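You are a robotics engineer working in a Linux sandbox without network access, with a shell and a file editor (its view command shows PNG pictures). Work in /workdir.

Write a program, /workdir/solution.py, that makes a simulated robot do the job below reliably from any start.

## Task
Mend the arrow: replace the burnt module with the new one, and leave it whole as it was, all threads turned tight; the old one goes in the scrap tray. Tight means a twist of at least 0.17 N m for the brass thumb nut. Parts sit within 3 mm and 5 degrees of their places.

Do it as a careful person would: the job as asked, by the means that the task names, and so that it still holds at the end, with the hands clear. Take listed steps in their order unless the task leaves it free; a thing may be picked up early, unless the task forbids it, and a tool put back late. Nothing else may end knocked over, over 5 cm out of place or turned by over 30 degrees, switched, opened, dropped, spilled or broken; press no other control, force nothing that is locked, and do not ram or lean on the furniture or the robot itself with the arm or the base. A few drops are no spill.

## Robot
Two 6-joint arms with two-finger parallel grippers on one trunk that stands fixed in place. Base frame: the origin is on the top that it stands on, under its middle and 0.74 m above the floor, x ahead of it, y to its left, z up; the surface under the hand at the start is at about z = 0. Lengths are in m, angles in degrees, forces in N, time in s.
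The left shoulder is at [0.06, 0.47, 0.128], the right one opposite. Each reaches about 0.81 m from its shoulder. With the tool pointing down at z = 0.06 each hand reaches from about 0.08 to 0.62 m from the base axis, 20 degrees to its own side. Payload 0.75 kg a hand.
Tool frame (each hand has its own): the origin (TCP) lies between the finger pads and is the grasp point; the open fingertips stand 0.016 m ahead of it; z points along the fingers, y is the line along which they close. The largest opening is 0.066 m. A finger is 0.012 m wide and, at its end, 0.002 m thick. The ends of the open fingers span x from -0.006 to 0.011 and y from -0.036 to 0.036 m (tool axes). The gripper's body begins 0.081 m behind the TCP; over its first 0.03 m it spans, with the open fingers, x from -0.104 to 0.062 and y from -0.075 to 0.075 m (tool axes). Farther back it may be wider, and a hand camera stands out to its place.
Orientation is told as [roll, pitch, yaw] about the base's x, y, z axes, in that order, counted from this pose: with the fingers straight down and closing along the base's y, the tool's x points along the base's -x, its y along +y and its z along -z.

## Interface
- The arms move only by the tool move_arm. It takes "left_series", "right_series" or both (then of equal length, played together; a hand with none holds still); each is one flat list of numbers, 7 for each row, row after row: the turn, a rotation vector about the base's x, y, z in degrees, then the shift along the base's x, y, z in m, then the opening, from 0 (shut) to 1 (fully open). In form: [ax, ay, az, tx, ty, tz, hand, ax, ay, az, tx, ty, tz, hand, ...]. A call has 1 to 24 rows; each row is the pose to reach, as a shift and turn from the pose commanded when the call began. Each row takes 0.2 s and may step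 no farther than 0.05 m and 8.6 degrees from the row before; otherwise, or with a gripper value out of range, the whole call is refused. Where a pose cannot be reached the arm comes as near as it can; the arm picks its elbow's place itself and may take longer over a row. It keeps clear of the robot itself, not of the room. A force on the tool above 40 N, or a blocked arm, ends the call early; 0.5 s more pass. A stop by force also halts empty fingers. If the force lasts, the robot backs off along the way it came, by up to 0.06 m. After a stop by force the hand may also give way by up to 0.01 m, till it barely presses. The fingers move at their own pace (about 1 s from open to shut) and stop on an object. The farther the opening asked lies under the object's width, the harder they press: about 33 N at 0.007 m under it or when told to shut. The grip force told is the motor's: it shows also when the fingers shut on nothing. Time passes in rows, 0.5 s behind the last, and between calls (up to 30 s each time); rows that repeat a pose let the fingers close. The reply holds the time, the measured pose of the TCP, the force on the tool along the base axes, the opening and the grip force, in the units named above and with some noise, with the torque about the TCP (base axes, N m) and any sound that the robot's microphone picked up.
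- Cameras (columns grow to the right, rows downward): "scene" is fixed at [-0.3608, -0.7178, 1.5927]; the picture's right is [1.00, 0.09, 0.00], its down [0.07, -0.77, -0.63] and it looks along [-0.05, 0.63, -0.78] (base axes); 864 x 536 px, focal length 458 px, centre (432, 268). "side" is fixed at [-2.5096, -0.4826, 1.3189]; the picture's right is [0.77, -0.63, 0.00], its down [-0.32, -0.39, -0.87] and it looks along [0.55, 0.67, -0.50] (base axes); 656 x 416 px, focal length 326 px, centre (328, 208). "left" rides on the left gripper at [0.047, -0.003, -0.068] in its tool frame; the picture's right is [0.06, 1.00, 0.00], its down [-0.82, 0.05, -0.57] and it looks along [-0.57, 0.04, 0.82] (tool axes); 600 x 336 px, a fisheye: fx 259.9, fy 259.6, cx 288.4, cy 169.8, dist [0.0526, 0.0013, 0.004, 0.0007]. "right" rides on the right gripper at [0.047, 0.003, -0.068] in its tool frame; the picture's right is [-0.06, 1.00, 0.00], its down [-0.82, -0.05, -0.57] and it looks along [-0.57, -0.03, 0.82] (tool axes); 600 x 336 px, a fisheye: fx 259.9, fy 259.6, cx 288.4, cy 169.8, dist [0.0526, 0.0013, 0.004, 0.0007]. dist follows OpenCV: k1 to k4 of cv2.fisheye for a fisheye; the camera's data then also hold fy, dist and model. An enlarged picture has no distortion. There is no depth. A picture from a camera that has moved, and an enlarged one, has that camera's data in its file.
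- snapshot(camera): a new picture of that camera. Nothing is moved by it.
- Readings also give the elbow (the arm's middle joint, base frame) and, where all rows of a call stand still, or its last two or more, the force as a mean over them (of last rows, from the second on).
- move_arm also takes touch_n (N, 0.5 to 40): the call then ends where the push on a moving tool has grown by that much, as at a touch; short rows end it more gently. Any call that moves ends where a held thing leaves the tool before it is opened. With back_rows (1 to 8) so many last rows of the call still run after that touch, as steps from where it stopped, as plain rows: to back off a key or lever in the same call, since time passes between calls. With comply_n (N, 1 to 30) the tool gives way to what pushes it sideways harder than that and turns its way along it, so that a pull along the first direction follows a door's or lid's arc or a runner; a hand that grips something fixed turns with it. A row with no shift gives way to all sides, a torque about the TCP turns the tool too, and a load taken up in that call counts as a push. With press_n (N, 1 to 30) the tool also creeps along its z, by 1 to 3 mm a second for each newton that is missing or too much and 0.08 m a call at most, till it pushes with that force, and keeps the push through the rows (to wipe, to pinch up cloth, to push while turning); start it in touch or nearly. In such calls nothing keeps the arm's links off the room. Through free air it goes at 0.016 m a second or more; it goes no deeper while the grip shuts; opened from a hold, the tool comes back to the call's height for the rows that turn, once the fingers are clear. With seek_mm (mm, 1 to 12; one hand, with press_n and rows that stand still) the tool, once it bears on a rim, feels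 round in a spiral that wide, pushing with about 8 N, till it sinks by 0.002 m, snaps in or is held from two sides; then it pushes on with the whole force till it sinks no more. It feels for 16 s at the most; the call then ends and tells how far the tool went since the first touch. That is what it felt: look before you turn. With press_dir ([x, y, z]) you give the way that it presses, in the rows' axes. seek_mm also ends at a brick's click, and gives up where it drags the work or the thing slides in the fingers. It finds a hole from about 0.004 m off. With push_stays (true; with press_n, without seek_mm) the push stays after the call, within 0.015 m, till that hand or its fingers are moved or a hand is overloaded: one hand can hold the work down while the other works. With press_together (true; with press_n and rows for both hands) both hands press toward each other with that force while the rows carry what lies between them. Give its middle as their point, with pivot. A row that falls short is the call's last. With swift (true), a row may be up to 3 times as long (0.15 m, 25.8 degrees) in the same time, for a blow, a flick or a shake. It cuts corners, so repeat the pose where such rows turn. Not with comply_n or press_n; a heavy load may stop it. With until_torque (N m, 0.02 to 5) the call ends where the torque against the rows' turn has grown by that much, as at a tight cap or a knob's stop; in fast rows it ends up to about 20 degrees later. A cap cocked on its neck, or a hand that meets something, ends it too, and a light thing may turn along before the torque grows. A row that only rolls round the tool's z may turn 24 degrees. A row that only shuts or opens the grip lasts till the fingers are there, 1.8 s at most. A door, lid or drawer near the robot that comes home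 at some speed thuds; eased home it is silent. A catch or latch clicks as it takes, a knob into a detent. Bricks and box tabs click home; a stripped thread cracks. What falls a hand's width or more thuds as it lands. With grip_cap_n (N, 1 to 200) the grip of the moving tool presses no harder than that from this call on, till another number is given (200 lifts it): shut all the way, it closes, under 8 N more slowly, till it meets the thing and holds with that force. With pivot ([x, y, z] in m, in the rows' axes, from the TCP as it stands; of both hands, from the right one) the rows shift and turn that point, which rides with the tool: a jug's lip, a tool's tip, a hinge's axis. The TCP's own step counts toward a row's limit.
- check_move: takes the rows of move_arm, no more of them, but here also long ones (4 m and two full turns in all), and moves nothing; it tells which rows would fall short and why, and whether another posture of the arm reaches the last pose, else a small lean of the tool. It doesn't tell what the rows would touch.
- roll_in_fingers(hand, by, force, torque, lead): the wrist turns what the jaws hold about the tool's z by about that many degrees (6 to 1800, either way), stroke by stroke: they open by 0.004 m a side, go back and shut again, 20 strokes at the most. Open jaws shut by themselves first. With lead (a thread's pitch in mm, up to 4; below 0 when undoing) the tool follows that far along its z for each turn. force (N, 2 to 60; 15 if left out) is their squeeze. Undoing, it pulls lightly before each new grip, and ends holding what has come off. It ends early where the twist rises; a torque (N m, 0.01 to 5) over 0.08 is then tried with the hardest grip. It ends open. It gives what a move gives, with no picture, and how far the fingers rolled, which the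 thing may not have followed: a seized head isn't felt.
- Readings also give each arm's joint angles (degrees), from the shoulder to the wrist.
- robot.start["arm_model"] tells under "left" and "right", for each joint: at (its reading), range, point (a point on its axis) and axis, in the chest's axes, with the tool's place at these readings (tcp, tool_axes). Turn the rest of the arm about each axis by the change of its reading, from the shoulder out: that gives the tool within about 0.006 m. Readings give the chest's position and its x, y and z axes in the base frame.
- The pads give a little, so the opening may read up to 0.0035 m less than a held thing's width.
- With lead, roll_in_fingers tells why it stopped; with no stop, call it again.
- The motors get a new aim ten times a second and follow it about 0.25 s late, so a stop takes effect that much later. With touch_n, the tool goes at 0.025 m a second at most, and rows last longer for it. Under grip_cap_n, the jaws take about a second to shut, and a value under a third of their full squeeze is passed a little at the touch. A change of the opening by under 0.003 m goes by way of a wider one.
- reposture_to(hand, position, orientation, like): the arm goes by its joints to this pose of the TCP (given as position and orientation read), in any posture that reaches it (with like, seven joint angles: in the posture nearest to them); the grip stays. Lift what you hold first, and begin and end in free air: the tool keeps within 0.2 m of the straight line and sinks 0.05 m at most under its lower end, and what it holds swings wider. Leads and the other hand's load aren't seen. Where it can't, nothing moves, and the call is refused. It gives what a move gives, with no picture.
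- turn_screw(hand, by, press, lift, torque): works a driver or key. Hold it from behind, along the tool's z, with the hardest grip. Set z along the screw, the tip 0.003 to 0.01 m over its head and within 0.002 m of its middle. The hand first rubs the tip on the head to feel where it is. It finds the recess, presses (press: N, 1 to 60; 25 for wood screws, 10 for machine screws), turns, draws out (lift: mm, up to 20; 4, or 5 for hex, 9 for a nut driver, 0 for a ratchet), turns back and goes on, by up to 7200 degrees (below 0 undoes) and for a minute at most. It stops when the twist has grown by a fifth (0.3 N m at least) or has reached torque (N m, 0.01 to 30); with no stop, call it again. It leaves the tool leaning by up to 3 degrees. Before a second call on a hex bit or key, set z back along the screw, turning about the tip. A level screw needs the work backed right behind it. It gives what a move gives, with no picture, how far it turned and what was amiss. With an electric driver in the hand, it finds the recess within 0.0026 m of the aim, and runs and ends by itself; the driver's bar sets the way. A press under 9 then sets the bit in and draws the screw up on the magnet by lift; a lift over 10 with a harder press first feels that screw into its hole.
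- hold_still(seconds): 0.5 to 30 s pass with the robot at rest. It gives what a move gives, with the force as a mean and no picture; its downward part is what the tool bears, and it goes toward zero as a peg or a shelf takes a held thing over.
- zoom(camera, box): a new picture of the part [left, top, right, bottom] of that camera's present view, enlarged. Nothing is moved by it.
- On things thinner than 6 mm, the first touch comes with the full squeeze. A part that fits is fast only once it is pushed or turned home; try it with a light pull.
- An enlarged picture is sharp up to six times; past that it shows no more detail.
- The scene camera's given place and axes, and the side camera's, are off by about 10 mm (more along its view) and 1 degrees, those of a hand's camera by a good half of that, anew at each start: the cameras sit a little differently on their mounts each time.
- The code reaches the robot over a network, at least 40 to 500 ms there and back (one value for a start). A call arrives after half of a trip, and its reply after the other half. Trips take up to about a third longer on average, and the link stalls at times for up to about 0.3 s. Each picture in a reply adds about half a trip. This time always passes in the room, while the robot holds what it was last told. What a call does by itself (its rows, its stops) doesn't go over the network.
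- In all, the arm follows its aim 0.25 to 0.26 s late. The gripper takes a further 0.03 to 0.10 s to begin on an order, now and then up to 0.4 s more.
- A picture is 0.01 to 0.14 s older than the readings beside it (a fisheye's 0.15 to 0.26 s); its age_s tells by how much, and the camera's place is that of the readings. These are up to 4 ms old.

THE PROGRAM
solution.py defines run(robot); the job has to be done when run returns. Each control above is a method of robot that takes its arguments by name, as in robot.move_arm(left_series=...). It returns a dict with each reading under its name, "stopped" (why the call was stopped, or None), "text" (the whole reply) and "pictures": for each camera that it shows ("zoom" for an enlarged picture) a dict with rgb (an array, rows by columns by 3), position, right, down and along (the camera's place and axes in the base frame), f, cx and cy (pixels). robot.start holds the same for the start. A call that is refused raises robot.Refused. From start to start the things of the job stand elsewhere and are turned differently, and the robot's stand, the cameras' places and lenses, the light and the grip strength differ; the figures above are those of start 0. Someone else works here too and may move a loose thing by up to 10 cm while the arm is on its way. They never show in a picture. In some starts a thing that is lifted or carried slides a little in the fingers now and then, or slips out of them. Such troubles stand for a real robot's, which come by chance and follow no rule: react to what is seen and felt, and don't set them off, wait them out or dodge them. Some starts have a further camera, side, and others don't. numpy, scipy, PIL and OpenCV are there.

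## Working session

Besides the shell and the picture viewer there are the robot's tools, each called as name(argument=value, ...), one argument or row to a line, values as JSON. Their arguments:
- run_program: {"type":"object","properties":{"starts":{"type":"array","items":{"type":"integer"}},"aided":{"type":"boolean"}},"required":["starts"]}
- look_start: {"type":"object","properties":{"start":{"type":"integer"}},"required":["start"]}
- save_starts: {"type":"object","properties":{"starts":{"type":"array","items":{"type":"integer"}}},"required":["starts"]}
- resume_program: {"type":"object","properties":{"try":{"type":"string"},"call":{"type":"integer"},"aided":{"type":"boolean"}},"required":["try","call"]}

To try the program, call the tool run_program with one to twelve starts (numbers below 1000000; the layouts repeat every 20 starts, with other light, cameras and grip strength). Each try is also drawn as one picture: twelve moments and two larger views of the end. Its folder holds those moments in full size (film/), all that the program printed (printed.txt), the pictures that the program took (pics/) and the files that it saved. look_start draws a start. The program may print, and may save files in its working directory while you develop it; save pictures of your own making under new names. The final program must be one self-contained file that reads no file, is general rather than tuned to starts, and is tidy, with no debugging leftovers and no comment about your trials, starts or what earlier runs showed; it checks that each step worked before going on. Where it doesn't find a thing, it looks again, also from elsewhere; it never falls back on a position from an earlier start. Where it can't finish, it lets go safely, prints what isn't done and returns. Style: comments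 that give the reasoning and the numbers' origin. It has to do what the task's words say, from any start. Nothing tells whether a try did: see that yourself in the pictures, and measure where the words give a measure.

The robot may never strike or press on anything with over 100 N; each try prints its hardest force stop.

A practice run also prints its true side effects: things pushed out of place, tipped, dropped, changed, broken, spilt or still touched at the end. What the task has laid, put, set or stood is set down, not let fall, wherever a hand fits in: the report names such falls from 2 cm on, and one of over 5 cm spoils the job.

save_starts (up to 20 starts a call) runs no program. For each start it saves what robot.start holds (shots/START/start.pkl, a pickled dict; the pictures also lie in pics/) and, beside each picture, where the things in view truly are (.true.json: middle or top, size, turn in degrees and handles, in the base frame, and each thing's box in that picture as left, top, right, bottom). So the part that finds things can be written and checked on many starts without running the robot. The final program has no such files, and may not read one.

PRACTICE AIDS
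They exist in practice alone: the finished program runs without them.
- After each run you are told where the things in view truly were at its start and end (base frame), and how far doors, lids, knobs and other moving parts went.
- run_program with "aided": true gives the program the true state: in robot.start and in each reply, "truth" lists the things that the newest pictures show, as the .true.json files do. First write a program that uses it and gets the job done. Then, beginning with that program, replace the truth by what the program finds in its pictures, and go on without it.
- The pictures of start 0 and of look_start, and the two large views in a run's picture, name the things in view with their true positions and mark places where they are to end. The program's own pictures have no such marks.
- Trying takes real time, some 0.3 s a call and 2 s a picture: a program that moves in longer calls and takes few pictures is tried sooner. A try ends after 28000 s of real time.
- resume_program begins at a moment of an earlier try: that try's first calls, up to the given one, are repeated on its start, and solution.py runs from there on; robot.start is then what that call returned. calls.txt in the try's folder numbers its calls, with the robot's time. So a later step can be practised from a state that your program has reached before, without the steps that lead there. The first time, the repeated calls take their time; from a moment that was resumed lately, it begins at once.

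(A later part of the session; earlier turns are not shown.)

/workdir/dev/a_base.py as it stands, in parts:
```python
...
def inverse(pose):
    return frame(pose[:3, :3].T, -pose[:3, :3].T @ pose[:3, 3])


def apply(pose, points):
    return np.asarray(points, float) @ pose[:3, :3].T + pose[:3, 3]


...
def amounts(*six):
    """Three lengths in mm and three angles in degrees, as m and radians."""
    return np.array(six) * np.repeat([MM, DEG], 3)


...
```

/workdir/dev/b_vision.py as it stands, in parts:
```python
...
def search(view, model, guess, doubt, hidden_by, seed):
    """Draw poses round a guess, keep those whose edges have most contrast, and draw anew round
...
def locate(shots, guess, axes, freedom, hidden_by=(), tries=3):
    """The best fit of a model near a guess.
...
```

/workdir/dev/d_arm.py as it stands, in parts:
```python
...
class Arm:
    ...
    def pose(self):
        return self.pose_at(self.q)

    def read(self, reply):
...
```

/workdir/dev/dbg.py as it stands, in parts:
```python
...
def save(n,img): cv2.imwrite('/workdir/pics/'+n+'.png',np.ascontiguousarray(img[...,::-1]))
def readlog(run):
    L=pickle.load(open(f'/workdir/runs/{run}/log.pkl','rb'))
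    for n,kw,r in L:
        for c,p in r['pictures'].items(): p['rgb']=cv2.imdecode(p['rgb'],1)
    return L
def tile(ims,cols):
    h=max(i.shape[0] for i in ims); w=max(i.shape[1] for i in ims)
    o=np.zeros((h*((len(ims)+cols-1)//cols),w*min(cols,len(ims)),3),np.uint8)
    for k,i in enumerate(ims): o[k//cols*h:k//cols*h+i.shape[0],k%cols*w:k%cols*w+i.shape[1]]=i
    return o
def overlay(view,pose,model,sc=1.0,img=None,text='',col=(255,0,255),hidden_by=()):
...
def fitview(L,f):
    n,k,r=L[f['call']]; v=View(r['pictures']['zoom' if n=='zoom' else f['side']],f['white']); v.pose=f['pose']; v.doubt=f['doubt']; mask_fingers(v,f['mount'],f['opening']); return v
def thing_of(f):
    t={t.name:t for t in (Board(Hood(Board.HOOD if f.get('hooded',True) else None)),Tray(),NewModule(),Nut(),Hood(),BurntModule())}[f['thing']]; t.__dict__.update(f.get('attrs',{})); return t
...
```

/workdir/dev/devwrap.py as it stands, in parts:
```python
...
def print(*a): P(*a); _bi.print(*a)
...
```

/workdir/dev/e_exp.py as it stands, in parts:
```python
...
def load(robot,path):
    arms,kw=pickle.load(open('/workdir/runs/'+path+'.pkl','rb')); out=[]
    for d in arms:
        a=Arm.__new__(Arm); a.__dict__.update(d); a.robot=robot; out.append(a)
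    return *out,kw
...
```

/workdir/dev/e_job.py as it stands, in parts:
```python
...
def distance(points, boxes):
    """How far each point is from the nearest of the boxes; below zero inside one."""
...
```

```bash
cd /workdir/dev; cat d_arm.py; cat sf2.py; cat t78.py; cat sum.sh show.sh
```

```text
# ---------------------------------------------------------------- the arms

JOINTS = [0, 1, 3, 4, 5, 6]     # the third of the seven listed joints is a dummy
# Measured in slow sweeps: a joint only starts to move once its command leads by this much ...
DEAD_BAND = np.array([0.25, 0.6, 0.25, 0.06, 0.03, 0.2]) * DEG
# ... and beyond that its motor pushes with so many N m for each radian of lead.
STIFFNESS = np.array([100, 190, 240, 100, 100, 11.0])
# The links as arm_model gives them; the upper arm is cranked at the elbow.
UPPER_ARM, FOREARM, HAND, CRANK = 0.3058, 0.3, 0.1997, 11.2 * DEG
FULL_OPENING = 66 * MM
SPREAD = 20 * MM                # open fingers stand this much wider than what they take
TIPS = shift(z=16 * MM)         # the fingertips in the tool's frame
ROLL = np.eye(6)[5]             # the joint that rolls the tool


class Arm:
    """One arm, moved in true poses. The joints' zero errors (`offset`) and the camera's place on
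    the hand (`mount`) are measured at the start. `lead` is how far each joint's command is ahead
    of the joint; moves take up the friction's dead band by it, so that small steps come out true.
    `load` is the thing in its fingers, and `held` that thing's pose in the tool's frame."""

    def __init__(self, robot, side, sounds):
        self.robot, self.side, self.sounds = robot, side, sounds
        model = robot.start['arm_model'][side]
        chest = frame(orthonormal(robot.start['chest axes']), robot.start['chest position'])
        self.at = np.array(model['at'])[JOINTS] * DEG
        self.range = np.array(model['range'])[JOINTS] * DEG
        self.points = apply(chest, np.array(model['point'])[JOINTS])
        self.axes = np.array([chest[:3, :3] @ model['axis'][j] / norm(model['axis'][j]) for j in JOINTS])
        self.home = chest @ frame(orthonormal(model['tool_axes']), model['tcp'])
        self.shoulder = self.points[1]
        self.offset, self.lead, self.grip = np.zeros(6), np.zeros(6), 1.0
        self.other = self.load = self.held = self.width = self.white = None
        self.calibrated = self.pressing = self.adrift = False
        self.q = self.at
        self.read(robot.start)
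        self.command = self.joints_for(frame(DOWN[:3, :3], self.pose[:3, 3]), self.q)
        self.mount = inverse(self.pose) @ View(robot.start['pictures'][side]).pose

    def kinematics(self, q):
        """The tool's pose at these joint angles, and its Jacobian."""
        pose, axes, points = np.eye(4), [], []
        for axis, point, turn in zip(self.axes, self.points,
                                     Rotation.from_rotvec(self.axes * (q - self.at)[:, None]).as_matrix()):
            axes.append(pose[:3, :3] @ axis)
            points.append(apply(pose, point))
            pose = pose @ frame(turn, point - turn @ point)
        pose = pose @ self.home
        return pose, np.hstack([np.cross(axes, pose[:3, 3] - np.array(points)), axes]).T

    def joints_for(self, pose, q):
        for _ in range(40):
            now, jacobian = self.kinematics(q)
            miss = gap(pose, now)
            if abs(miss).max() < 1e-6:
                return q
            step = np.linalg.solve(jacobian.T @ jacobian + 1e-6 * np.eye(6), jacobian.T @ miss)
            q = q + step / max(1.0, abs(step).max() / 0.35)
        return None

    def posture(self, pose):
        """The joint readings that put the tool at a true pose, elbow up, or None if there are none.
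        A nearly straight elbow (under 20 degrees) moves the tool too coarsely to count."""
        x, y, z = apply(pose, [0, 0, -HAND]) - self.shoulder
        bend = (x * x + y * y + z * z - UPPER_ARM ** 2 - FOREARM ** 2) / (2 * UPPER_ARM * FOREARM)
        if abs(bend) >= 1:
            return None
        pan, bend = np.arctan2(y, x), np.arccos(bend)
        lift = np.arctan2(np.hypot(x, y), z) - np.arctan2(FOREARM * np.sin(bend), UPPER_ARM + FOREARM * np.cos(bend))
        hand = (inverse(spin(z=pan) @ spin(y=lift + bend)) @ pose)[:3, :3]
        twist = wrap(2 * np.arctan2(hand[1, 2], hand[0, 2])) / 2
        hand = spin(z=-twist)[:3, :3] @ hand
        pitch, roll, way = np.arctan2(hand[0, 2], hand[2, 2]), np.arctan2(hand[1, 0], hand[1, 1]), self.axes[0, 2]
        q = self.joints_for(pose, np.array([way * pan, lift - CRANK, bend + CRANK, way * twist, pitch, way * roll]))
        if q is None:
            return None
        q = wrap(q - self.offset)
        fits = (q > self.range[:, 0] + 4 * DEG).all() and (q < self.range[:, 1] - 4 * DEG).all()
        return q if fits and q[2] > 20 * DEG else None

    def pose_at(self, q):
        return self.kinematics(q + self.offset)[0]

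    @property
    def pose(self):
        return self.pose_at(self.q)

    def read(self, reply):
        angles = np.array(reply[self.side + '_joint angles'])[JOINTS] * DEG
        finer = self.joints_for(read_pose(reply, self.side), angles)     # the pose has more digits
        self.q = finer if finer is not None and abs(finer - angles).max() < 0.5 * DEG else angles
        self.opening = reply[self.side + '_opening']
        self.force, self.torque = (np.array(reply[self.side + name]) for name in ('_wrist_force', '_wrist_torque'))
        if self.load:
            self.load.pose = self.pose @ self.held

    def call(self, control, **arguments):
        try:
            reply = getattr(self.robot, control)(**arguments)
        except self.robot.Refused as refusal:
            raise Trouble(f'{control} was refused: {refusal}') from refusal
        if reply.get('heard'):
            self.sounds.append(str(reply['heard']))
        if self.side + '_opening' in reply:
            self.read(reply)
            self.other.read(reply)
        return reply

    def look(self, box=None):
        if box is None:
            view = View(self.call('snapshot', camera=self.side)['pictures'][self.side], self.white)
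        else:
            view = View(self.call('zoom', camera=self.side, box=box)['pictures']['zoom'], self.white)
        view.arm, view.q, view.pose = self, self.q, self.pose @ self.mount
        view.doubt = amounts(2, 2, 1.5, 0.4, 0.4, 0.4) if self.calibrated else amounts(12, 12, 12, 3.5, 3.5, 3.5)
        mask_fingers(view, self.mount, self.opening)
        return view

    def send(self, targets, **options):
        """Play joint targets as rows; tells if the twist asked for ended them. Rows count from the
        commanded pose, so that is kept track of; it lies off the readings by the joints' lead and
        by a sag that changes slowly."""
        sag = self.command - self.q - self.lead
        ends, targets = [self.q + self.lead] + list(targets), []
        for a, b in zip(ends, ends[1:]):        # a row may go 0.05 m and 8.6 degrees, a pure roll 24
            d = gap(self.kinematics(b + sag)[0], self.kinematics(a + sag)[0])
            turn = max(norm(d[3:]), abs(b - a).max()) / (7.5 * DEG if abs(b - a)[:5].max() > 1e-9 else 21 * DEG)
            count = int(max(norm(d[:3]) / 0.045, turn)) + 1
            targets += [a + (b - a) * k / count for k in range(1, count + 1)]
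        for first in range(0, len(targets), 24):
            origin, rows = self.kinematics(self.command)[0], []
            for q in targets[first:first + 24]:
                d = gap(self.kinematics(q + sag)[0], origin)
                rows += [float(v) for v in (*(d[3:] / DEG), *d[:3], self.grip)]
            series = {self.side + '_series': rows}
            if self.other.pressing:             # a hand without rows would stop pressing
                series[self.other.side + '_series'] = [0, 0, 0, 0, 0, 0, self.other.grip] * (len(rows) // 7)
            stopped = self.call('move_arm', **series, **options)['stopped'] or ''
            if stopped:
                q, self.adrift, self.other.adrift = self.q, True, True
            self.command, self.lead = q + sag, q - self.q
            if self.load and (self.opening < self.width - 5 * MM or 'held thing' in stopped):
                thing, self.load = self.load, None
                raise Trouble(f'the {thing.name} slipped out of the fingers')
            if 'torque' in stopped:
                return True
            if stopped:
                raise Trouble(stopped)
        return False

    def anchor(self):
        """A stop leaves the command unknown by a degree or two, and a roll would then wobble.
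        Sending the arm to a pose makes it known again. It sags by up to 8 mm, so the pose is that much higher."""
        pose = shift(z=8 * MM) @ self.kinematics(self.q)[0]
        if self.adrift and (q := self.joints_for(pose, self.q)) is not None:
            turn = Rotation.from_matrix(pose[:3, :3] @ DOWN[:3, :3].T).as_euler('xyz', degrees=True)
            with suppress(Trouble):
                self.call('reposture_to', hand=self.side, position=pose[:3, 3].tolist(), orientation=turn.tolist(),
                          like=np.insert(q / DEG, 2, 0).tolist())
                self.command, self.lead, self.adrift = q, np.zeros(6), False

    def ease(self):
        """Take the command back to within the dead band, so that the arm pushes on nothing."""
        self.pressing = False
        if (abs(self.lead) > 1.01 * DEAD_BAND).any():
            self.send([self.q + self.lead * 0.5] + [self.q + np.clip(self.lead, -DEAD_BAND, DEAD_BAND)] * 2)
            self.lead = np.clip(self.lead, -DEAD_BAND, DEAD_BAND)

    def led(self, path):
        """Targets for a path of joint readings: each joint's command leads by its dead band in
        the direction in which it is going."""
        lead, targets = np.clip(self.lead, -DEAD_BAND, DEAD_BAND), []
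        for last, q in zip([self.q] + path, path):
            lead = np.clip(lead + 20 * (q - last), -DEAD_BAND, DEAD_BAND)
            targets.append(q + lead)
        return targets

    def follow(self, path, wait=2):
        """Go through joint readings in free air."""
        start, targets = self.q, self.led(path)
        self.send(targets + targets[-1:] * wait)
        if apart(self.pose, self.pose_at(path[-1])) > (30 if self.calibrated else 50) * MM:
            self.adrift = True
            raise Unreached(f'the {self.side} hand fell short of its goal')
        # A joint that has been dragged along lags by its dead band; the rest is the arm's sag.
        lead = targets[-1] - path[-1]
        dragged = (abs(self.q - start) > 0.12 * DEG) & (abs(lead) > 0.99 * DEAD_BAND) & ((self.q - start) * lead > 0)
        self.lead = np.where(dragged, lead, np.clip(self.lead, -DEAD_BAND, DEAD_BAND))

    def line(self, start, goal, step):
        """Joint readings that take the tool's origin along a straight line. The wrist's joints turn
        evenly on the way, so they stay within their ranges and off the stretched wrist."""
        end = self.posture(goal)
        if end is None:
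            raise Unreached(f'the {self.side} hand does not reach {goal[:3, 3].round(3).tolist()}')
        a, b = self.pose_at(start)[:3, 3], goal[:3, 3]
        count = int(max(norm(b - a) / step, abs(end - start).max() / (7 * DEG))) + 1
        path = []
        for k in range(1, count + 1):
            q = start + (end - start) * k / count
            for _ in range(4):
                pose, jacobian = self.kinematics(q + self.offset)
                q[:3] += np.linalg.solve(jacobian[:3, :3], a + (b - a) * k / count - pose[:3, 3])
            path.append(q)
        return path

    def move(self, goal, step=6 * MM):
        self.follow(self.line(self.q, goal, step))

    def rise(self, height, step=6 * MM):
        self.move(shift(z=height) @ self.pose, step)

    def settle(self, goal, within=0.7 * MM, height=1.5 * MM, point=TIPS):
        """Correct small misses until the readings put a point of the tool at its goal. The big joints
        stick and slip by 1 to 2 mm, so the last of a sideways miss is taken out by leaning the wrist."""
        for _ in range(10):
            miss = gap(goal @ point, self.pose @ point)
            upright = norm(miss[3:5]) < 1.2 * DEG
            if upright and norm(miss[:2]) < within and abs(miss[2]) < height and abs(miss[5]) < 0.7 * DEG:
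                return
            if not upright or norm(miss[:2]) > 3.5 * MM:
                self.move(goal, 3 * MM)
                continue
            pose, jacobian = self.kinematics(self.q + self.offset)
            jacobian[:3] += np.cross(jacobian[3:].T, pose[:3, :3] @ point[:3, 3]).T
            change = np.linalg.solve(jacobian, np.eye(6)[2] * miss[2] * 0.8 * (abs(miss[2]) > height))
            left = miss - jacobian @ change
            change[3:] += np.linalg.solve(jacobian[[0, 1, 5], 3:], left[[0, 1, 5]] * 0.85)
            self.follow([self.q + change], wait=1)

    def set_down(self, depth):
        """Lower the tool until it bears on something that is expected `depth` below it. The arm is
        soft, about 1 N for each mm, so a command a few mm too deep makes a gentle contact."""
        start, reached = self.pose, self.q
        for beyond in (4, 7, 10, 13, 16):
            goal = shift(z=-depth - beyond * MM) @ start
            path = self.line(reached, goal, 2 * MM)
            targets = self.led(path)
            self.send(targets + targets[-1:] * 2)
            reached = path[-1]
            if self.pose[2, 3] - goal[2, 3] > 3 * MM:
                break

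    def press(self, force):
        """Push downward with about that many newtons (upward, if below zero) from where the tool is."""
        torques = self.kinematics(self.q + self.offset)[1][2] * -force
        push = torques / STIFFNESS + DEAD_BAND * np.clip(torques / 0.3, -1, 1)
        self.send(list(np.linspace(self.q + self.lead, self.q + push, 4)[1:]) + [self.q + push])

    def roll(self, angle, step=20 * DEG, **options):
        """Turn the last joint alone by that angle, whatever the others are pushing with."""
        start, count = self.q + self.lead, int(abs(angle) / step) + 1
        return self.send([start + ROLL * angle * min(k / count, 1) for k in range(1, count + 2)], **options)

    def set_grip(self, opening, force=200):
        """Open or shut the fingers where they are; that takes about a second."""
        self.grip = min(1.0, opening / FULL_OPENING)
        if opening:
            self.load = None
        self.send([self.q + self.lead] * 6, grip_cap_n=force)

    def let_go(self):
        self.ease()
        self.set_grip(self.width + SPREAD)
exec(open('/workdir/dev/off.py').read())
import sys,glob,os
run=os.path.basename(glob.glob(f'/workdir/runs/{sys.argv[1]}*')[0])
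L=readlog(run); F=pickle.load(open(f'/workdir/runs/{run}/fits.pkl','rb')); ims=[]
for i in sys.argv[2:]:
    f=F[int(i)]; v=fitview(L,f); hid=[b for b in f['hiders'] if distance(f['guess'][None,:3,3],[b])[0]>-.003]
    ims.append(overlay(v,f['fit'],thing_of(f).model,1.5,text=f"#{i} c{f['call']} {f['thing']} {f['share']:.2f}/{f['count']}",hidden_by=hid))
save('fit',tile(ims,2))
exec(open('off.py').read())
import sys
run=sys.argv[1]; L=readlog(run); F=pickle.load(open(f'/workdir/runs/{run}/fits.pkl','rb')); seen=set()
print({k:v for k,v in L[0][2]['pictures']['left'].items() if k!='rgb'})
for i,f in enumerate(F):
    if f['thing']!='sign' or f['call'] in seen: continue
    seen.add(f['call'])
    if not int(sys.argv[2])<=f['call']<=int(sys.argv[3]): continue
    v=fitview(L,f); hid=[b for b in f['hiders'] if distance(f['guess'][None,:3,3],[b])[0]>-.003]
    v.doubt=amounts(4,4,4,2,2,2)
    g=locate([(v,thing_of(f).model)],f['guess'],f['pivot'],f['freedom'],hid,tries=4)
    print(i,f['call'],f['side'],f"{f['share']:.2f}/{f['count']} -> {g.share:.2f}/{g.count}",gap(f['fit'],f['guess'])*U,gap(g.pose,f['guess'])*U,flush=True)
#!/bin/bash
# short summary of runs
for d in /workdir/runs/$1*; do echo "== $(basename $d) $(stat -c %y $d/trace.txt | cut -c12-19) $(grep -c 'fit#' $d/trace.txt) fits"; grep -a "Trying\|STOP\|Stopped\|Error\|TWIST\|mended\|HEARD [^ps]\|held False\|over_seat None\|CHECKPOINT" $d/trace.txt | sed 's/\(CHECKPOINT [0-9]\).*/\1/; s/the readings are from after the stop//' | cut -c1-170 | awk '/CHECKPOINT/{printf "%s%s ",$1,$3; next}{print ""; printf "   %s",$0; print ""}' | grep -v '^$'; done
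#!/bin/bash
# show.sh run from to [exclude pattern]
awk -v a=$2 -v b=$3 '{n=substr($1,2,length($1)-2)+0} n>=a&&n<=b' /workdir/runs/$1/trace.txt | grep -av "${4:-fit#\|travel}\|RECOVER\|CHECKP" | cut -c1-${W:-170}
```

```bash
cd /workdir/dev; W=200 ./show.sh 046_start514 255 345 "travel" | head -150
```

```text
[255]   fit#81 new module 1.00/72 (225.9,-19.8,1.8,y-80.1,t0.1) d=[ 0.19 -0.29  1.84 -0.04  0.09  0.18] s=0.5 
[260]   settle [-0.61 -0.03  0.88  0.48  0.2   0.  ] 
[261]   fit#82 new module 1.00/72 (226.1,-19.5,2.1,y-80.2,t0.1) d=[ 0.21  0.22  2.11 -0.01  0.06 -0.1 ] s=0.4 
[262]   settle [-0.31 -0.38  0.92  0.37  0.12 -0.  ] 
[263] GRIP new module left 0.0226 (226.5,-20.5,29.2,y-170.3,t0.3) 
[265]   fit#83 new module 0.98/48 (226.5,-20.2,18.9,y-80.2,t0.3) d=[ 0.27  0.11  0.13 -0.1   0.13 -0.05] s=0.5 
[265]   held True [  0.09  -0.02 -26.93] tilt 0.5 
[268]   fit#84 new module 0.94/46 (351.0,79.2,38.8,y-85.9,t0.8) d=[ 0.19 -0.05  0.55 -0.12  0.07  0.02] s=0.5 
[268]   held True [ -0.1    0.05 -26.38] tilt 0.7 
[268]   fit#85 sign 0.49/80 (330.3,154.0,0.1,y-85.8,t0.0) d=[ 1.14 -0.65  0.12  0.01 -0.03  0.27] s=0.7 
[268]   fit#86 sign 0.72/122 (330.6,149.4,2.8,y-85.9,t0.2) d=[ 1.39 -5.33  2.82  0.2  -0.03  0.25] s=0.7 
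[268]   over_seat [-3.69  0.34 24.24  0.51 -0.7  -0.07] 
[271]   settle [-0.7   0.13 -1.35 -0.28 -0.04 -0.36] 
[272]   fit#87 new module 0.96/47 (350.3,75.6,33.3,y-86.2,t0.2) d=[ 0.02 -0.03  0.03 -0.11  0.12  0.01] s=0.5 
[272]   held True [ -0.12   0.08 -26.35] tilt 0.8 
[272]   fit#88 sign 0.72/107 (330.6,149.4,2.4,y-85.9,t0.1) d=[-0.01  0.02  2.39  0.07  0.01 -0.02] s=0.7 
[272]   fit#89 sign 0.72/107 (330.6,149.3,2.4,y-85.9,t0.1) d=[-0.01  0.    2.39  0.07  0.02 -0.02] s=0.8 
[272]   over_seat [-0.03 -0.66 18.97 -0.06 -0.26 -0.33] 
[273]   fit#90 new module 0.96/47 (350.3,75.6,33.3,y-86.2,t0.3) d=[-0.   -0.02 -0.   -0.09  0.03 -0.01] s=0.5 
[273]   held True [ -0.12   0.09 -26.35] tilt 0.9 
[273]   fit#91 sign 0.71/105 (330.5,149.5,2.4,y-85.9,t0.1) d=[-0.06  0.17  2.38  0.08  0.01  0.01] s=0.8 
[273]   fit#92 sign 0.71/105 (330.5,149.5,2.4,y-85.9,t0.1) d=[-0.06  0.16  2.38  0.08  0.01  0.01] s=0.8 
[273]   over_seat [ 0.14 -0.63 18.98 -0.1  -0.35 -0.36] 
[275]   settle [ 0.45  0.06  0.68  0.23 -0.11  0.1 ] 
[276]   fit#93 new module 0.96/47 (351.4,75.8,24.0,y-85.8,t0.4) d=[ 0.02 -0.02  0.   -0.05 -0.19  0.01] s=0.5 
[276]   held True [ -0.14   0.12 -26.34] tilt 0.8 
[276]   fit#94 sign 0.76/108 (330.5,149.2,2.7,y-85.9,t0.1) d=[-0.01 -0.32  2.69  0.12 -0.06  0.01] s=0.8 
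[276]   over_seat [-0.38  0.54  9.4   0.24  0.11  0.1 ] 
[277]   set_down 9.4 -> (351.6,74.1,44.7,y-175.9,t1.1) F [ 2.1 -1.7 12.9] load (352.2,74.3,18.3,y-85.8,t0.6) 
[278]   press left 10 -> (351.6,74.0,44.5,y-175.9,t1.1) F [-1.6  2.4 15. ] other [-0.4 -0.8 -0.3] 
[279]   press left 16 -> (351.5,73.9,44.3,y-175.9,t1.1) F [ 3.3 -4.2 24.2] other [0.3 0.1 0. ] 
[280]   fit#95 new module 0.96/46 (351.9,73.8,18.2,y-85.8,t0.9) d=[-0.22 -0.05  0.19 -0.07  0.18  0.04] s=0.5 
[280]   held True [  0.08   0.15 -26.15] tilt 1.0 
[280]   fit#96 sign 0.83/80 (330.1,154.4,1.7,y-86.0,t0.2) d=[-0.42  5.26  1.67  0.05  0.24 -0.11] s=0.7 
[280]   over_seat [ 6.96  1.04  4.68  0.72 -0.81  0.17] 
[280] Trying again: the new module stands on the socket's rim.
[284]   fit#97 new module 0.94/44 (351.3,79.0,36.1,y-85.8,t0.6) d=[ 0.01 -0.    0.03 -0.03  0.42  0.07] s=0.5 
[284]   held True [  0.07   0.16 -26.12] tilt 1.3 
[284]   fit#98 sign 0.52/83 (330.5,154.1,-0.0,y-85.9,t0.0) d=[ 0.44 -0.39 -0.02  0.01 -0.03  0.1 ] s=0.7 
[284]   fit#99 sign 0.74/123 (330.8,149.2,2.9,y-85.9,t0.1) d=[ 0.71 -5.26  2.89  0.13 -0.06  0.06] s=0.7 
[284]   over_seat [-3.65  0.46 21.34 -0.39 -0.63  0.09] 
[285]   settle [-1.15  1.04  1.64 -0.34 -0.15 -0.3 ] 
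[286]   fit#100 new module 0.96/45 (349.9,76.3,36.3,y-86.3,t0.2) d=[-0.05  0.   -0.05  0.01  0.36 -0.08] s=0.5 
[286]   held True [  0.12   0.15 -26.18] tilt 1.6 
[286]   fit#101 sign 0.76/121 (330.2,149.6,2.5,y-85.8,t0.1) d=[-0.59  0.43  2.48  0.1  -0.02  0.11] s=0.7 
[286]   over_seat [-0.56 -0.7  21.97 -0.19 -0.29 -0.5 ] 
[287]   fit#102 new module 0.96/47 (349.9,76.3,36.3,y-86.3,t0.6) d=[-0.07 -0.02 -0.08 -0.01  0.38 -0.  ] s=0.5 
[287]   held True [  0.19   0.16 -26.25] tilt 1.9 
[287]   fit#103 sign 0.76/121 (330.2,149.6,2.5,y-85.8,t0.1) d=[-0.02  0.03  2.47  0.12 -0.02  0.01] s=0.7 
[287]   over_seat [-0.53 -0.75 21.93 -0.56 -0.29 -0.51] 
[288]   settle [ 0.08 -0.01  1.34  0.24  0.24  0.24] 
[289]   fit#104 new module 0.94/47 (350.7,76.0,24.7,y-85.6,t0.4) d=[ 0.06  0.04  0.07 -0.02 -0.14 -0.02] s=0.5 
[289]   held True [  0.12   0.13 -26.19] tilt 1.8 
[289]   fit#105 sign 0.77/114 (330.3,149.6,2.3,y-85.9,t0.0) d=[ 0.12  0.04  2.32 -0.01 -0.04 -0.12] s=0.8 
[289]   over_seat [-0.03  0.14 10.37 -0.11  0.36  0.33] 
[290]   set_down 10.4 -> (350.9,73.7,44.6,y-175.7,t2.0) F [ 3.7 -3.4 12. ] load (351.6,73.8,18.4,y-85.6,t0.4) 
[291]   press left 10 -> (351.0,73.4,44.4,y-175.7,t2.2) F [-1.6  3.8 14.6] other [ 0.1 -0.3 -0.3] 
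[292]   press left 16 -> (351.1,73.2,44.2,y-175.7,t2.1) F [ 0.2 -0.2 24.3] other [-0.3 -0.2 -0.2] 
[293]   fit#106 new module 0.96/47 (351.7,73.2,18.1,y-85.6,t0.8) d=[-0.25 -0.04  0.17 -0.04 -0.01  0.05] s=0.5 
[293]   held True [  0.36   0.15 -26.01] tilt 1.8 
[293]   fit#107 sign 0.79/77 (329.6,154.5,1.6,y-85.9,t0.2) d=[-0.65  4.84  1.62  0.04  0.21 -0.02] s=0.7 
[293]   over_seat [ 7.64  1.2   4.67  0.71 -0.68  0.3 ] 
[293] Trying again: the new module stands on the socket's rim.
[298]   fit#108 new module 0.92/44 (160.2,56.7,35.2,y-85.5,t0.8) d=[-0.17 -0.12 -0.75 -0.03  0.1   0.24] s=0.5 
[298]   held True [  0.57   0.25 -26.75] tilt 1.9 
[300]   set_down 6.2 -> (160.3,59.9,28.1,y-176.0,t2.0) F [-0.8  0.5 12. ] load (160.6,59.8,1.4,y-85.7,t0.4) 
[304]   fit#109 new module 1.00/70 (160.6,59.5,1.0,y-86.0,t0.1) d=[-0.1  -0.23  0.98 -0.02  0.06 -0.32] s=0.6 
[306]   fit#110 new module 1.00/70 (161.0,59.4,0.4,y-85.7,t0.0) d=[ 0.37 -0.07  0.44 -0.    0.03  0.23] s=0.9 
[306] FOUND new module (161.0,59.4,0.4,y-85.7,t0.0) back 0.421 
[306] plan new module 1 places -> left (0.0,0.0,26.0,y-90.0,t0.0) 
[308]   fit#111 new module 1.00/70 (160.5,59.8,0.8,y-85.9,t0.0) d=[-0.43  0.36  0.83  0.01  0.02 -0.12] s=0.6 
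[309]   settle [ 0.31  0.36 -0.82  0.05  0.2   0.08] 
[310]   fit#112 new module 1.00/72 (160.4,59.8,0.9,y-86.0,t0.0) d=[-0.2   0.03  0.9  -0.01  0.03 -0.09] s=0.5 
[311]   settle [ 0.49  0.59  0.92 -0.14  0.05  0.14] 
[312]   fit#113 new module 0.97/70 (160.3,59.9,1.2,y-86.0,t0.1) d=[-0.01  0.1   1.21 -0.01  0.06 -0.03] s=0.4 
[312]   settle [ 0.49  0.48  0.61 -0.14  0.02  0.17] 
[313] GRIP new module left 0.0226 (161.3,60.6,27.0,y-175.8,t0.2) 
[315]   fit#114 new module 0.90/43 (160.0,62.5,18.1,y-86.1,t0.4) d=[ 0.22  0.14  0.26 -0.08 -0.1   0.01] s=0.5 
[315]   held True [  0.79  -0.15 -25.57] tilt 0.1 
[318]   fit#115 new module 0.58/28 (352.6,78.2,33.8,y-86.4,t0.5) d=[ 1.17  0.15 -1.05  0.04 -0.71 -0.16] s=0.9 
[318]   fit#116 new module 0.92/48 (352.6,78.1,32.3,y-85.9,t3.5) d=[ 1.24 -0.04 -2.5   0.32 -3.68  0.35] s=0.7 
[318]   held True [ -0.44  -0.03 -28.07] tilt 3.6 
[318]   fit#117 sign 0.53/83 (330.8,154.1,0.1,y-85.9,t0.1) d=[ 1.1  -0.43  0.07  0.01 -0.05  0.05] s=0.7 
[318]   fit#118 sign 0.72/118 (331.1,148.8,3.0,y-85.9,t0.2) d=[ 1.42 -5.67  2.96  0.16 -0.07  0.03] s=0.8 
[318]   over_seat [-2.96  1.44 17.55  3.43 -0.02  0.02] 
[320]   settle [ 0.05 -0.65  1.12 -0.45 -0.32  0.18] 
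[321]   fit#119 new module 0.92/48 (351.6,74.2,36.1,y-85.6,t0.8) d=[ 0.09 -0.03  0.2   0.03 -0.35  0.06] s=0.6 
[321]   held True [ -0.52   0.01 -27.86] tilt 4.0 
[321]   fit#120 sign 0.68/94 (330.3,149.3,2.3,y-86.1,t0.2) d=[-0.8   0.47  2.29  0.2  -0.07 -0.17] s=0.8 
[321]   fit#121 sign 0.68/100 (329.7,154.8,2.0,y-86.2,t0.2) d=[-1.36  6.04  2.01  0.23 -0.06 -0.29] s=0.4 
[321]   over_seat [ 1.22  1.15 22.04  0.64 -0.5   0.41] 
[322]   fit#122 new module 0.92/47 (351.7,74.2,36.1,y-85.6,t1.0) d=[ 0.05  0.01  0.06  0.01 -0.19  0.01] s=0.6 
[322]   held True [ -0.57  -0.   -27.79] tilt 4.2 
[322]   fit#123 sign 0.69/96 (330.2,149.3,2.1,y-86.0,t0.2) d=[-0.09  0.06  2.14  0.17 -0.11  0.07] s=0.8 
[322]   fit#124 sign 0.70/97 (330.3,149.2,2.3,y-85.9,t0.2) d=[-0.   -0.09  2.26  0.16 -0.1   0.12] s=0.9 
[322]   over_seat [ 1.3   1.22 22.19  0.8  -0.48  0.34] 
[323]   settle [ 0.09 -0.11 -0.04 -0.34 -0.08 -0.33] 
[324]   fit#125 new module 0.94/49 (350.5,75.3,22.8,y-86.3,t0.2) d=[-0.02 -0.   -0.09 -0.06  0.14 -0.02] s=0.5 
[324]   held True [ -0.56  -0.   -27.88] tilt 4.0 
[324]   fit#126 sign 0.64/74 (330.5,149.6,2.3,y-86.2,t0.2) d=[ 0.35  0.32  2.3   0.14 -0.07 -0.18] s=0.8 
[324]   fit#127 sign 0.80/88 (330.1,155.2,2.2,y-86.2,t0.2) d=[-0.11  5.87  2.23  0.24  0.02 -0.25] s=0.3 
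[324]   over_seat [ 5.94  0.1   8.94  0.04 -0.47 -0.1 ] 
[326]   settle [ 0.23 -0.38 -1.79  0.32  0.06  0.03] 
[327]   fit#128 new module 0.98/51 (350.2,80.9,21.1,y-86.2,t0.5) d=[-0.03  0.01 -0.07 -0.08  0.14  0.04] s=0.5 
[327]   held True [ -0.54  -0.01 -27.95] tilt 3.9 
[327]   fit#129 sign 0.75/86 (330.2,154.9,2.2,y-86.1,t0.2) d=[ 0.1  -0.26  2.24  0.15 -0.14  0.12] s=0.3 
[327]   fit#130 sign 0.75/86 (330.2,154.9,2.2,y-86.1,t0.2) d=[ 0.1  -0.27  2.24  0.16 -0.13  0.12] s=0.3 
[327]   over_seat [ 0.1  -0.01  6.97 -0.34  0.35 -0.05] 
[328]   HEARD snap
[328]   set_down 7.0 -> (351.3,80.9,41.8,y-176.3,t4.2) F [-0.5 -2.   6.5] load (349.8,81.0,13.9,y-86.1,t0.6) 
[332]   fit#131 sign 0.75/123 (328.9,154.7,0.7,y-85.8,t0.4) d=[-1.24 -0.2   0.7  -0.39  0.06  0.31] s=0.3 
[332]   fit#132 sign 0.75/123 (328.9,154.7,0.7,y-85.8,t0.4) d=[-1.24 -0.2   0.7  -0.39  0.05  0.31] s=0.3 
[332]   fit#133 new module 1.00/72 (348.9,81.0,13.2,y-86.0,t0.4) d=[-0.5  -0.03 -0.02 -0.05 -0.05 -0.17] s=0.6 
[332]   off_seat new module [-0.01 -0.5  -0.02  0.04 -0.06 -0.17] 
[332] ===== fit_hood
[334]   fit#134 hood 1.00/164 (181.2,158.0,-0.1,y-85.5,t0.1) d=[-0.67 -0.46 -0.12 -0.01 -0.1  -0.06] s=0.5 
[334] FOUND hood (181.2,158.0,-0.1,y-85.5,t0.1) back 0.421 
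[334] plan hood 1 places -> left (-0.0,-0.0,28.0,y90.0,t0.0) 
[337]   fit#135 hood 0.95/156 (181.8,158.7,0.1,y-85.5,t0.2) d=[ 0.68  0.68  0.1   0.02 -0.22  0.04] s=0.3 
[338]   settle [-0.03 -1.14  0.07  0.08 -0.19 -0.29] 
[339]   fit#136 hood 0.95/156 (181.7,158.3,0.3,y-85.5,t0.2) d=[-0.03 -0.38  0.34  0.   -0.2  -0.02] s=0.3 
[340]   settle [-0.18  0.28 -0.22 -0.09  0.42  0.34] 
[341]   fit#137 hood 0.93/153 (181.7,158.4,0.3,y-85.5,t0.3) d=[ 0.06  0.06  0.26 -0.01 -0.26  0.04] s=0.2 
[341]   settle [-0.18  0.22 -0.14 -0.07  0.48  0.3 ] 
[342] GRIP hood left 0.0472 (181.7,159.5,26.8,y4.6,t0.3) 
[344]   fit#138 hood 0.93/138 (181.7,161.4,18.7,y-85.1,t0.6) d=[ 0.15 -0.03  0.08  0.04 -0.14 -0.07] s=0.2 
[344]   held True [  0.17  -0.01 -26.47] tilt 0.7 
```

```bash
cd /workdir/dev; python3 sf2.py 046_start514 85 86 96 127; cat off.py; cat ../runs/046_start514/*.txt 2>/dev/null | grep -a -i "board\|sign" | head -5 | cut -c1-400; ls ../runs/046_start514
```

```text
import glob,os,pickle
for f in ('a_base','b_vision','c_things','d_arm','e_job','f_steps','dbg'): exec(open('/workdir/dev/'+f+'.py').read())
_w=open('/workdir/dev/devwrap.py').read()
exec(_w[_w.index('_THINGS='):_w.index('def truth')]); exec(_w[_w.index('def ps('):_w.index('def _wrap')]); _Job=Job
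U=np.array([1000]*3+[57.3]*3)
def state(run,step):
    d=glob.glob(f'/workdir/runs/{run}*')[0]
    return _restore(None,pickle.load(open(f'{d}/step{step}.pkl','rb')))
[8]   fit#2 sign 1.00/127 (322.9,141.7,-0.0,y-86.4,t2.0) d=[ 0.9  -2.32 -0.04 -0.91  1.82  1.57] s=1.3 
[8] FOUND sign (322.9,141.7,-0.0,y-86.4,t2.0) back 0.407 <5s>
[10]   fit#3 sign 0.92/158 (326.6,145.3,-0.1,y-86.0,t1.6) d=[ 3.55  3.52 -0.08 -0.97  1.26  0.45] s=0.7 
[10] calib [ 0.09  0.04  0.03 -1.58 -0.08 -0.35] [-0.  0.  0. -0. -0. -0.] board (333.7,150.2,-0.0,y-86.8,t0.0) 
[13]   fit#4 sign 0.95/147 (334.8,150.6,-2.4,y-87.2,t1.1) d=[ 1.15  0.44 -2.39 -0.89  0.61 -0.47] s=0.4 
calls.txt
film
film.png
fits.pkl
log.pkl
pics
printed.txt
solution.py
step0.pkl
step1.pkl
step2.pkl
step3.pkl
step4.pkl
step5.pkl
step6.pkl
step7.pkl
trace.txt
```

View /workdir/pics/fit.png

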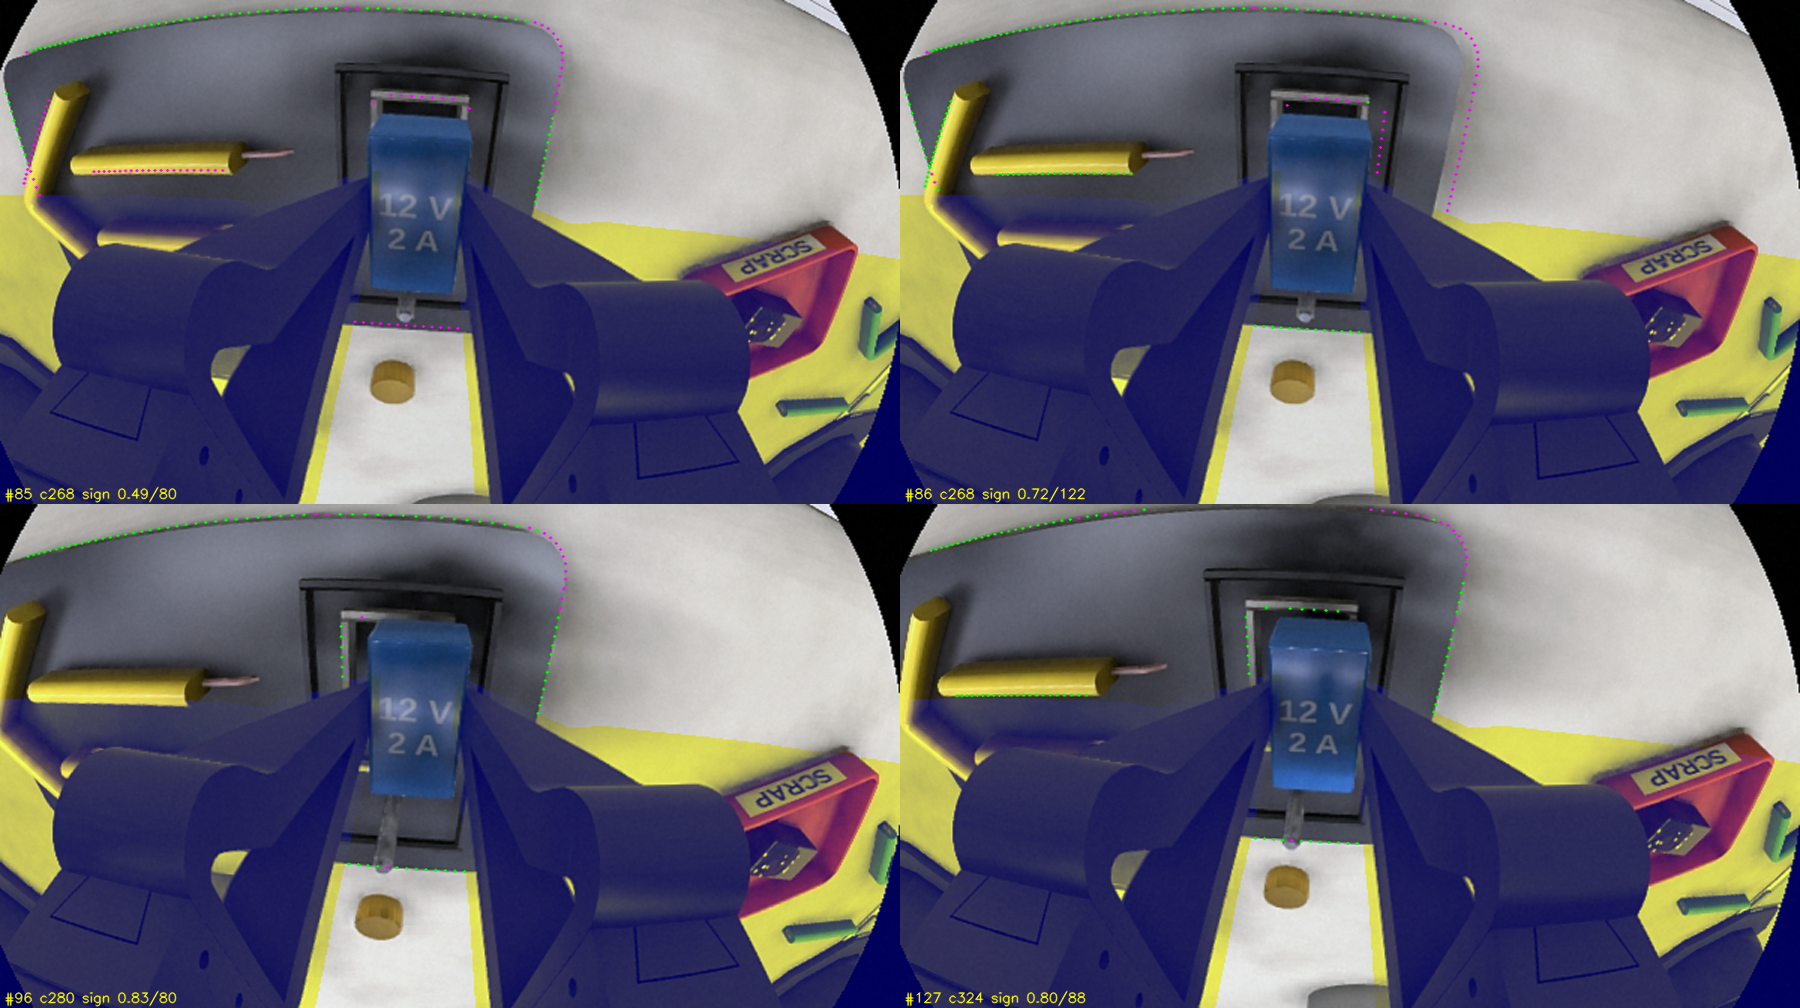

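```bash
cd /workdir/dev; cat dbg.py | head -60; cat > t79.py <<'E'
exec(open('off.py').read())
import sys
for run in sys.argv[1:]:
    L=readlog(run); F=pickle.load(open(f'/workdir/runs/{run}/fits.pkl','rb')); seen=set()
    import re
    T=open(f'/workdir/runs/{run}/trace.txt').read()
    a=int(re.search(r'\[(\d+)\] CHECKPOINT 3',T).group(1))
    p=L[0][2]['pictures']['left']; print(run,p['f'],p['fy'],p['cx'],p['cy'],p['dist'])
    n=0
    for i,f in enumerate(F):
        if f['thing']!='sign' or f['call'] in seen or f['call']<=a: continue
        seen.add(f['call']); n+=1
        if n>2: break
        hid=[b for b in f['hiders'] if distance(f['guess'][None,:3,3],[b])[0]>-.003]
        out=[]
        for s in (.97,.98,.99,1,1.01,1.02,1.03):
            v=fitview(L,f); v.focal=v.focal*s; v.doubt=amounts(4,4,4,1,1,1)
            g=locate([(v,thing_of(f).model)],f['guess'],f['pivot'],f['freedom'],hid,tries=2)
            out.append(f'{g.share:.2f}')
        print('  ',i,f['call'],f"{f['share']:.2f}",out,flush=True)
E
python3 t79.py 046_start514 046_start511 046_start512 046_start513 046_start515 046_start516
```

```text
import pickle, cv2, numpy as np
np.set_printoptions(suppress=True,linewidth=200,precision=2)
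def save(n,img): cv2.imwrite('/workdir/pics/'+n+'.png',np.ascontiguousarray(img[...,::-1]))
def readlog(run):
    L=pickle.load(open(f'/workdir/runs/{run}/log.pkl','rb'))
    for n,kw,r in L:
        for c,p in r['pictures'].items(): p['rgb']=cv2.imdecode(p['rgb'],1)
    return L
def tile(ims,cols):
    h=max(i.shape[0] for i in ims); w=max(i.shape[1] for i in ims)
    o=np.zeros((h*((len(ims)+cols-1)//cols),w*min(cols,len(ims)),3),np.uint8)
    for k,i in enumerate(ims): o[k//cols*h:k//cols*h+i.shape[0],k%cols*w:k%cols*w+i.shape[1]]=i
    return o
def overlay(view,pose,model,sc=1.0,img=None,text='',col=(255,0,255),hidden_by=()):
    if img is None:
        img=np.clip(view.rgb*210,0,255).astype(np.uint8); img[view.masked,2]=90
        img=cv2.resize(img,None,fx=sc,fy=sc,interpolation=cv2.INTER_CUBIC)
    if model is not None:
        rows=model(apply(inverse(pose),view.pose[:3,3])); P=apply(pose,rows[:,:3]); uv=view.pixels(P); ok=view.shows(uv)
        for box in hidden_by: ok&=~behind_box(view.pose[:3,3],P,*box,margin=.0015)
        if ok.any():
            rows=rows[ok]; uv=uv[ok]
            q,n,w=seek_edges(view,inverse(view.pose)@pose,rows,0.006*view.focal[0]); good=(abs(((q-uv)*n).sum(1))/view.focal[0]<.004)&(w>.2)
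            for p,g in zip((uv+.5)*sc-.5,good): cv2.circle(img,tuple(np.round(p*16).astype(int)),14,(0,255,0) if g else col,-1,cv2.LINE_AA,4)
    if text: cv2.putText(img,text,(4,img.shape[0]-6),0,.45,(255,255,0),1,cv2.LINE_AA)
    return img
def bundle(items,make,p0,sig,reaches=(.03,.02,.012,.008,.006,.006),posesig=(.01,.01,.01,.1,.1,.1)):
    # items: [views, pose, hidden(pose)->boxes, tag]; make(p,tag)->model ; rows must keep their count for fixed eye
    from scipy.optimize import least_squares
    names=list(p0); p=np.array([p0[k] for k in names],float); pp=p.copy(); sg=np.array([sig.get(k,5.) if isinstance(sig,dict) else sig for k in names])
    D=lambda p:dict(zip(names,p))
    for ang in reaches:
        F=[]
        for k,(views,pose,hid,tag) in enumerate(items):
            for v in views:
                eye=apply(inverse(pose),v.pose[:3,3]); rows=make(D(p),tag)(eye); P=apply(pose,rows[:,:3]); keep=v.shows(v.pixels(P))
                for box in hid(pose): keep&=~behind_box(v.pose[:3,3],P,*box,margin=.001)
                if not keep.any(): continue
                spot,nrm,w=seek_edges(v,inverse(v.pose)@pose,rows[keep],ang*v.focal[0])
                G=[]
                for j in range(len(p)):
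                    r2=make(D(p+np.eye(len(p))[j]*1e-3),tag)(eye)
                    G.append((r2[keep,:3]-rows[keep,:3])/1e-3 if len(r2)==len(rows) and abs(r2[:,:3]-rows[:,:3]).max()<1e-4 else np.zeros((keep.sum(),3)))
                F.append((k,v,rows[keep,:3],np.array(G),spot,nrm,w))
        n=len(p); x=np.zeros(n+6*len(items))
        def res(f,dp,six):
            k,v,P,G,spot,nrm,w=f
            return ((v.pixels(apply(items[k][1]@nudge(six),P+np.einsum('j,jni->ni',dp,G)))-spot)*nrm).sum(1)/v.focal[0]
        Js=[];rs=[]
        for f in F:
            r0=res(f,np.zeros(n),np.zeros(6)); J=np.zeros((len(r0),len(x)))
            for j in range(n): J[:,j]=(res(f,np.eye(n)[j]*1e-3,np.zeros(6))-r0)/1e-3
            for j in range(6): J[:,n+6*f[0]+j]=(res(f,np.zeros(n),np.eye(6)[j]*1e-6)-r0)/1e-6
            Js.append(J); rs.append(r0)
        J=np.vstack(Js); r0=np.concatenate(rs); w0=np.concatenate([f[-1] for f in F]); pr=np.r_[1/sg**2,np.tile(1/np.array(posesig)**2,len(items))]; x0=np.r_[p-pp,np.zeros(len(x)-n)]
        for it in range(8):
            r=r0+J@x; sc=max(.002,ang/(1+it*.5)); w=w0/(1+(r/sc)**2)**2/sc**2/5; H=J.T@(J*w[:,None])+np.diag(pr)
            x=x-np.linalg.solve(H,J.T@(w*r)+pr*(x+x0))
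        p=p+x[:n]
        for k in range(len(items)): items[k][1]=items[k][1]@nudge(x[n+6*k:n+6*k+6])
046_start514 259.9 259.6 288.4 169.8 [0.05 0.   0.   0.  ]
   85 268 0.49 ['0.69', '0.67', '0.74', '0.73', '0.71', '0.70', '0.70']
   88 272 0.72 ['0.71', '0.73', '0.73', '0.75', '0.74', '0.72', '0.74']
046_start511 259.9 259.6 288.4 169.8 [0.05 0.   0.   0.  ]
   101 288 0.73 ['0.71', '0.73', '0.72', '0.77', '0.77', '0.77', '0.77']
   104 290 0.75 ['0.64', '0.74', '0.74', '0.74', '0.75', '0.75', '0.76']
046_start512 259.9 259.6 288.4 169.8 [0.05 0.   0.   0.  ]
   79 277 0.88 ['0.98', '0.96', '0.98', '0.98', '0.98', '0.98', '0.87']
   81 279 0.93 ['1.00', '0.95', '0.94', '0.94', '0.93', '0.93', '0.93']
046_start513 259.9 259.6 288.4 169.8 [0.05 0.   0.   0.  ]
   113 250 0.88 ['0.92', '0.91', '0.92', '0.89', '0.89', '0.90', '0.85']
   115 254 0.86 ['0.92', '0.91', '0.91', '0.88', '0.88', '0.87', '0.87']
046_start515 259.9 259.6 288.4 169.8 [0.05 0.   0.   0.  ]
   114 346 0.86 ['0.85', '0.84', '0.87', '0.86', '0.87', '0.85', '0.84']
   116 348 0.87 ['0.80', '0.83', '0.87', '0.88', '0.88', '0.87', '0.85']
046_start516 259.9 259.6 288.4 169.8 [0.05 0.   0.   0.  ]
   99 274 0.95 ['0.92', '0.92', '0.95', '0.95', '0.97', '0.96', '0.98']
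   101 276 0.97 ['0.95', '0.95', '0.97', '0.97', '0.98', '0.98', '1.00']
```

```bash
cd /workdir/dev; cat > t80.py <<'E'
exec(open('off.py').read())
import sys
ims=[]
for spec in sys.argv[1:]:
    run,i=spec.split(':'); L=readlog(run); F=pickle.load(open(f'/workdir/runs/{run}/fits.pkl','rb')); f=F[int(i)]
    v=fitview(L,f); hid=[b for b in f['hiders'] if distance(f['guess'][None,:3,3],[b])[0]>-.003]
    print(spec,'eye',apply(inverse(f['fit']),v.pose[:3,3])*1000)
    raw=cv2.resize(np.clip(v.rgb*260,0,255).astype(np.uint8),None,fx=3,fy=3,interpolation=cv2.INTER_CUBIC)
    im=overlay(v,f['fit'],thing_of(f).model,3,img=raw,hidden_by=hid)
    ims.append(im[:330,:1300])
save('fit',tile(ims,1))
E
python3 t80.py 046_start514:85 046_start514:96 046_start511:101 046_start512:79
```

```text
046_start514:85 eye [ 77.87  63.72 143.  ]
046_start514:96 eye [ 83.43  64.09 121.03]
046_start511:101 eye [ 75.06  65.7  141.59]
046_start512:79 eye [ 68.26  14.55 137.72]
```

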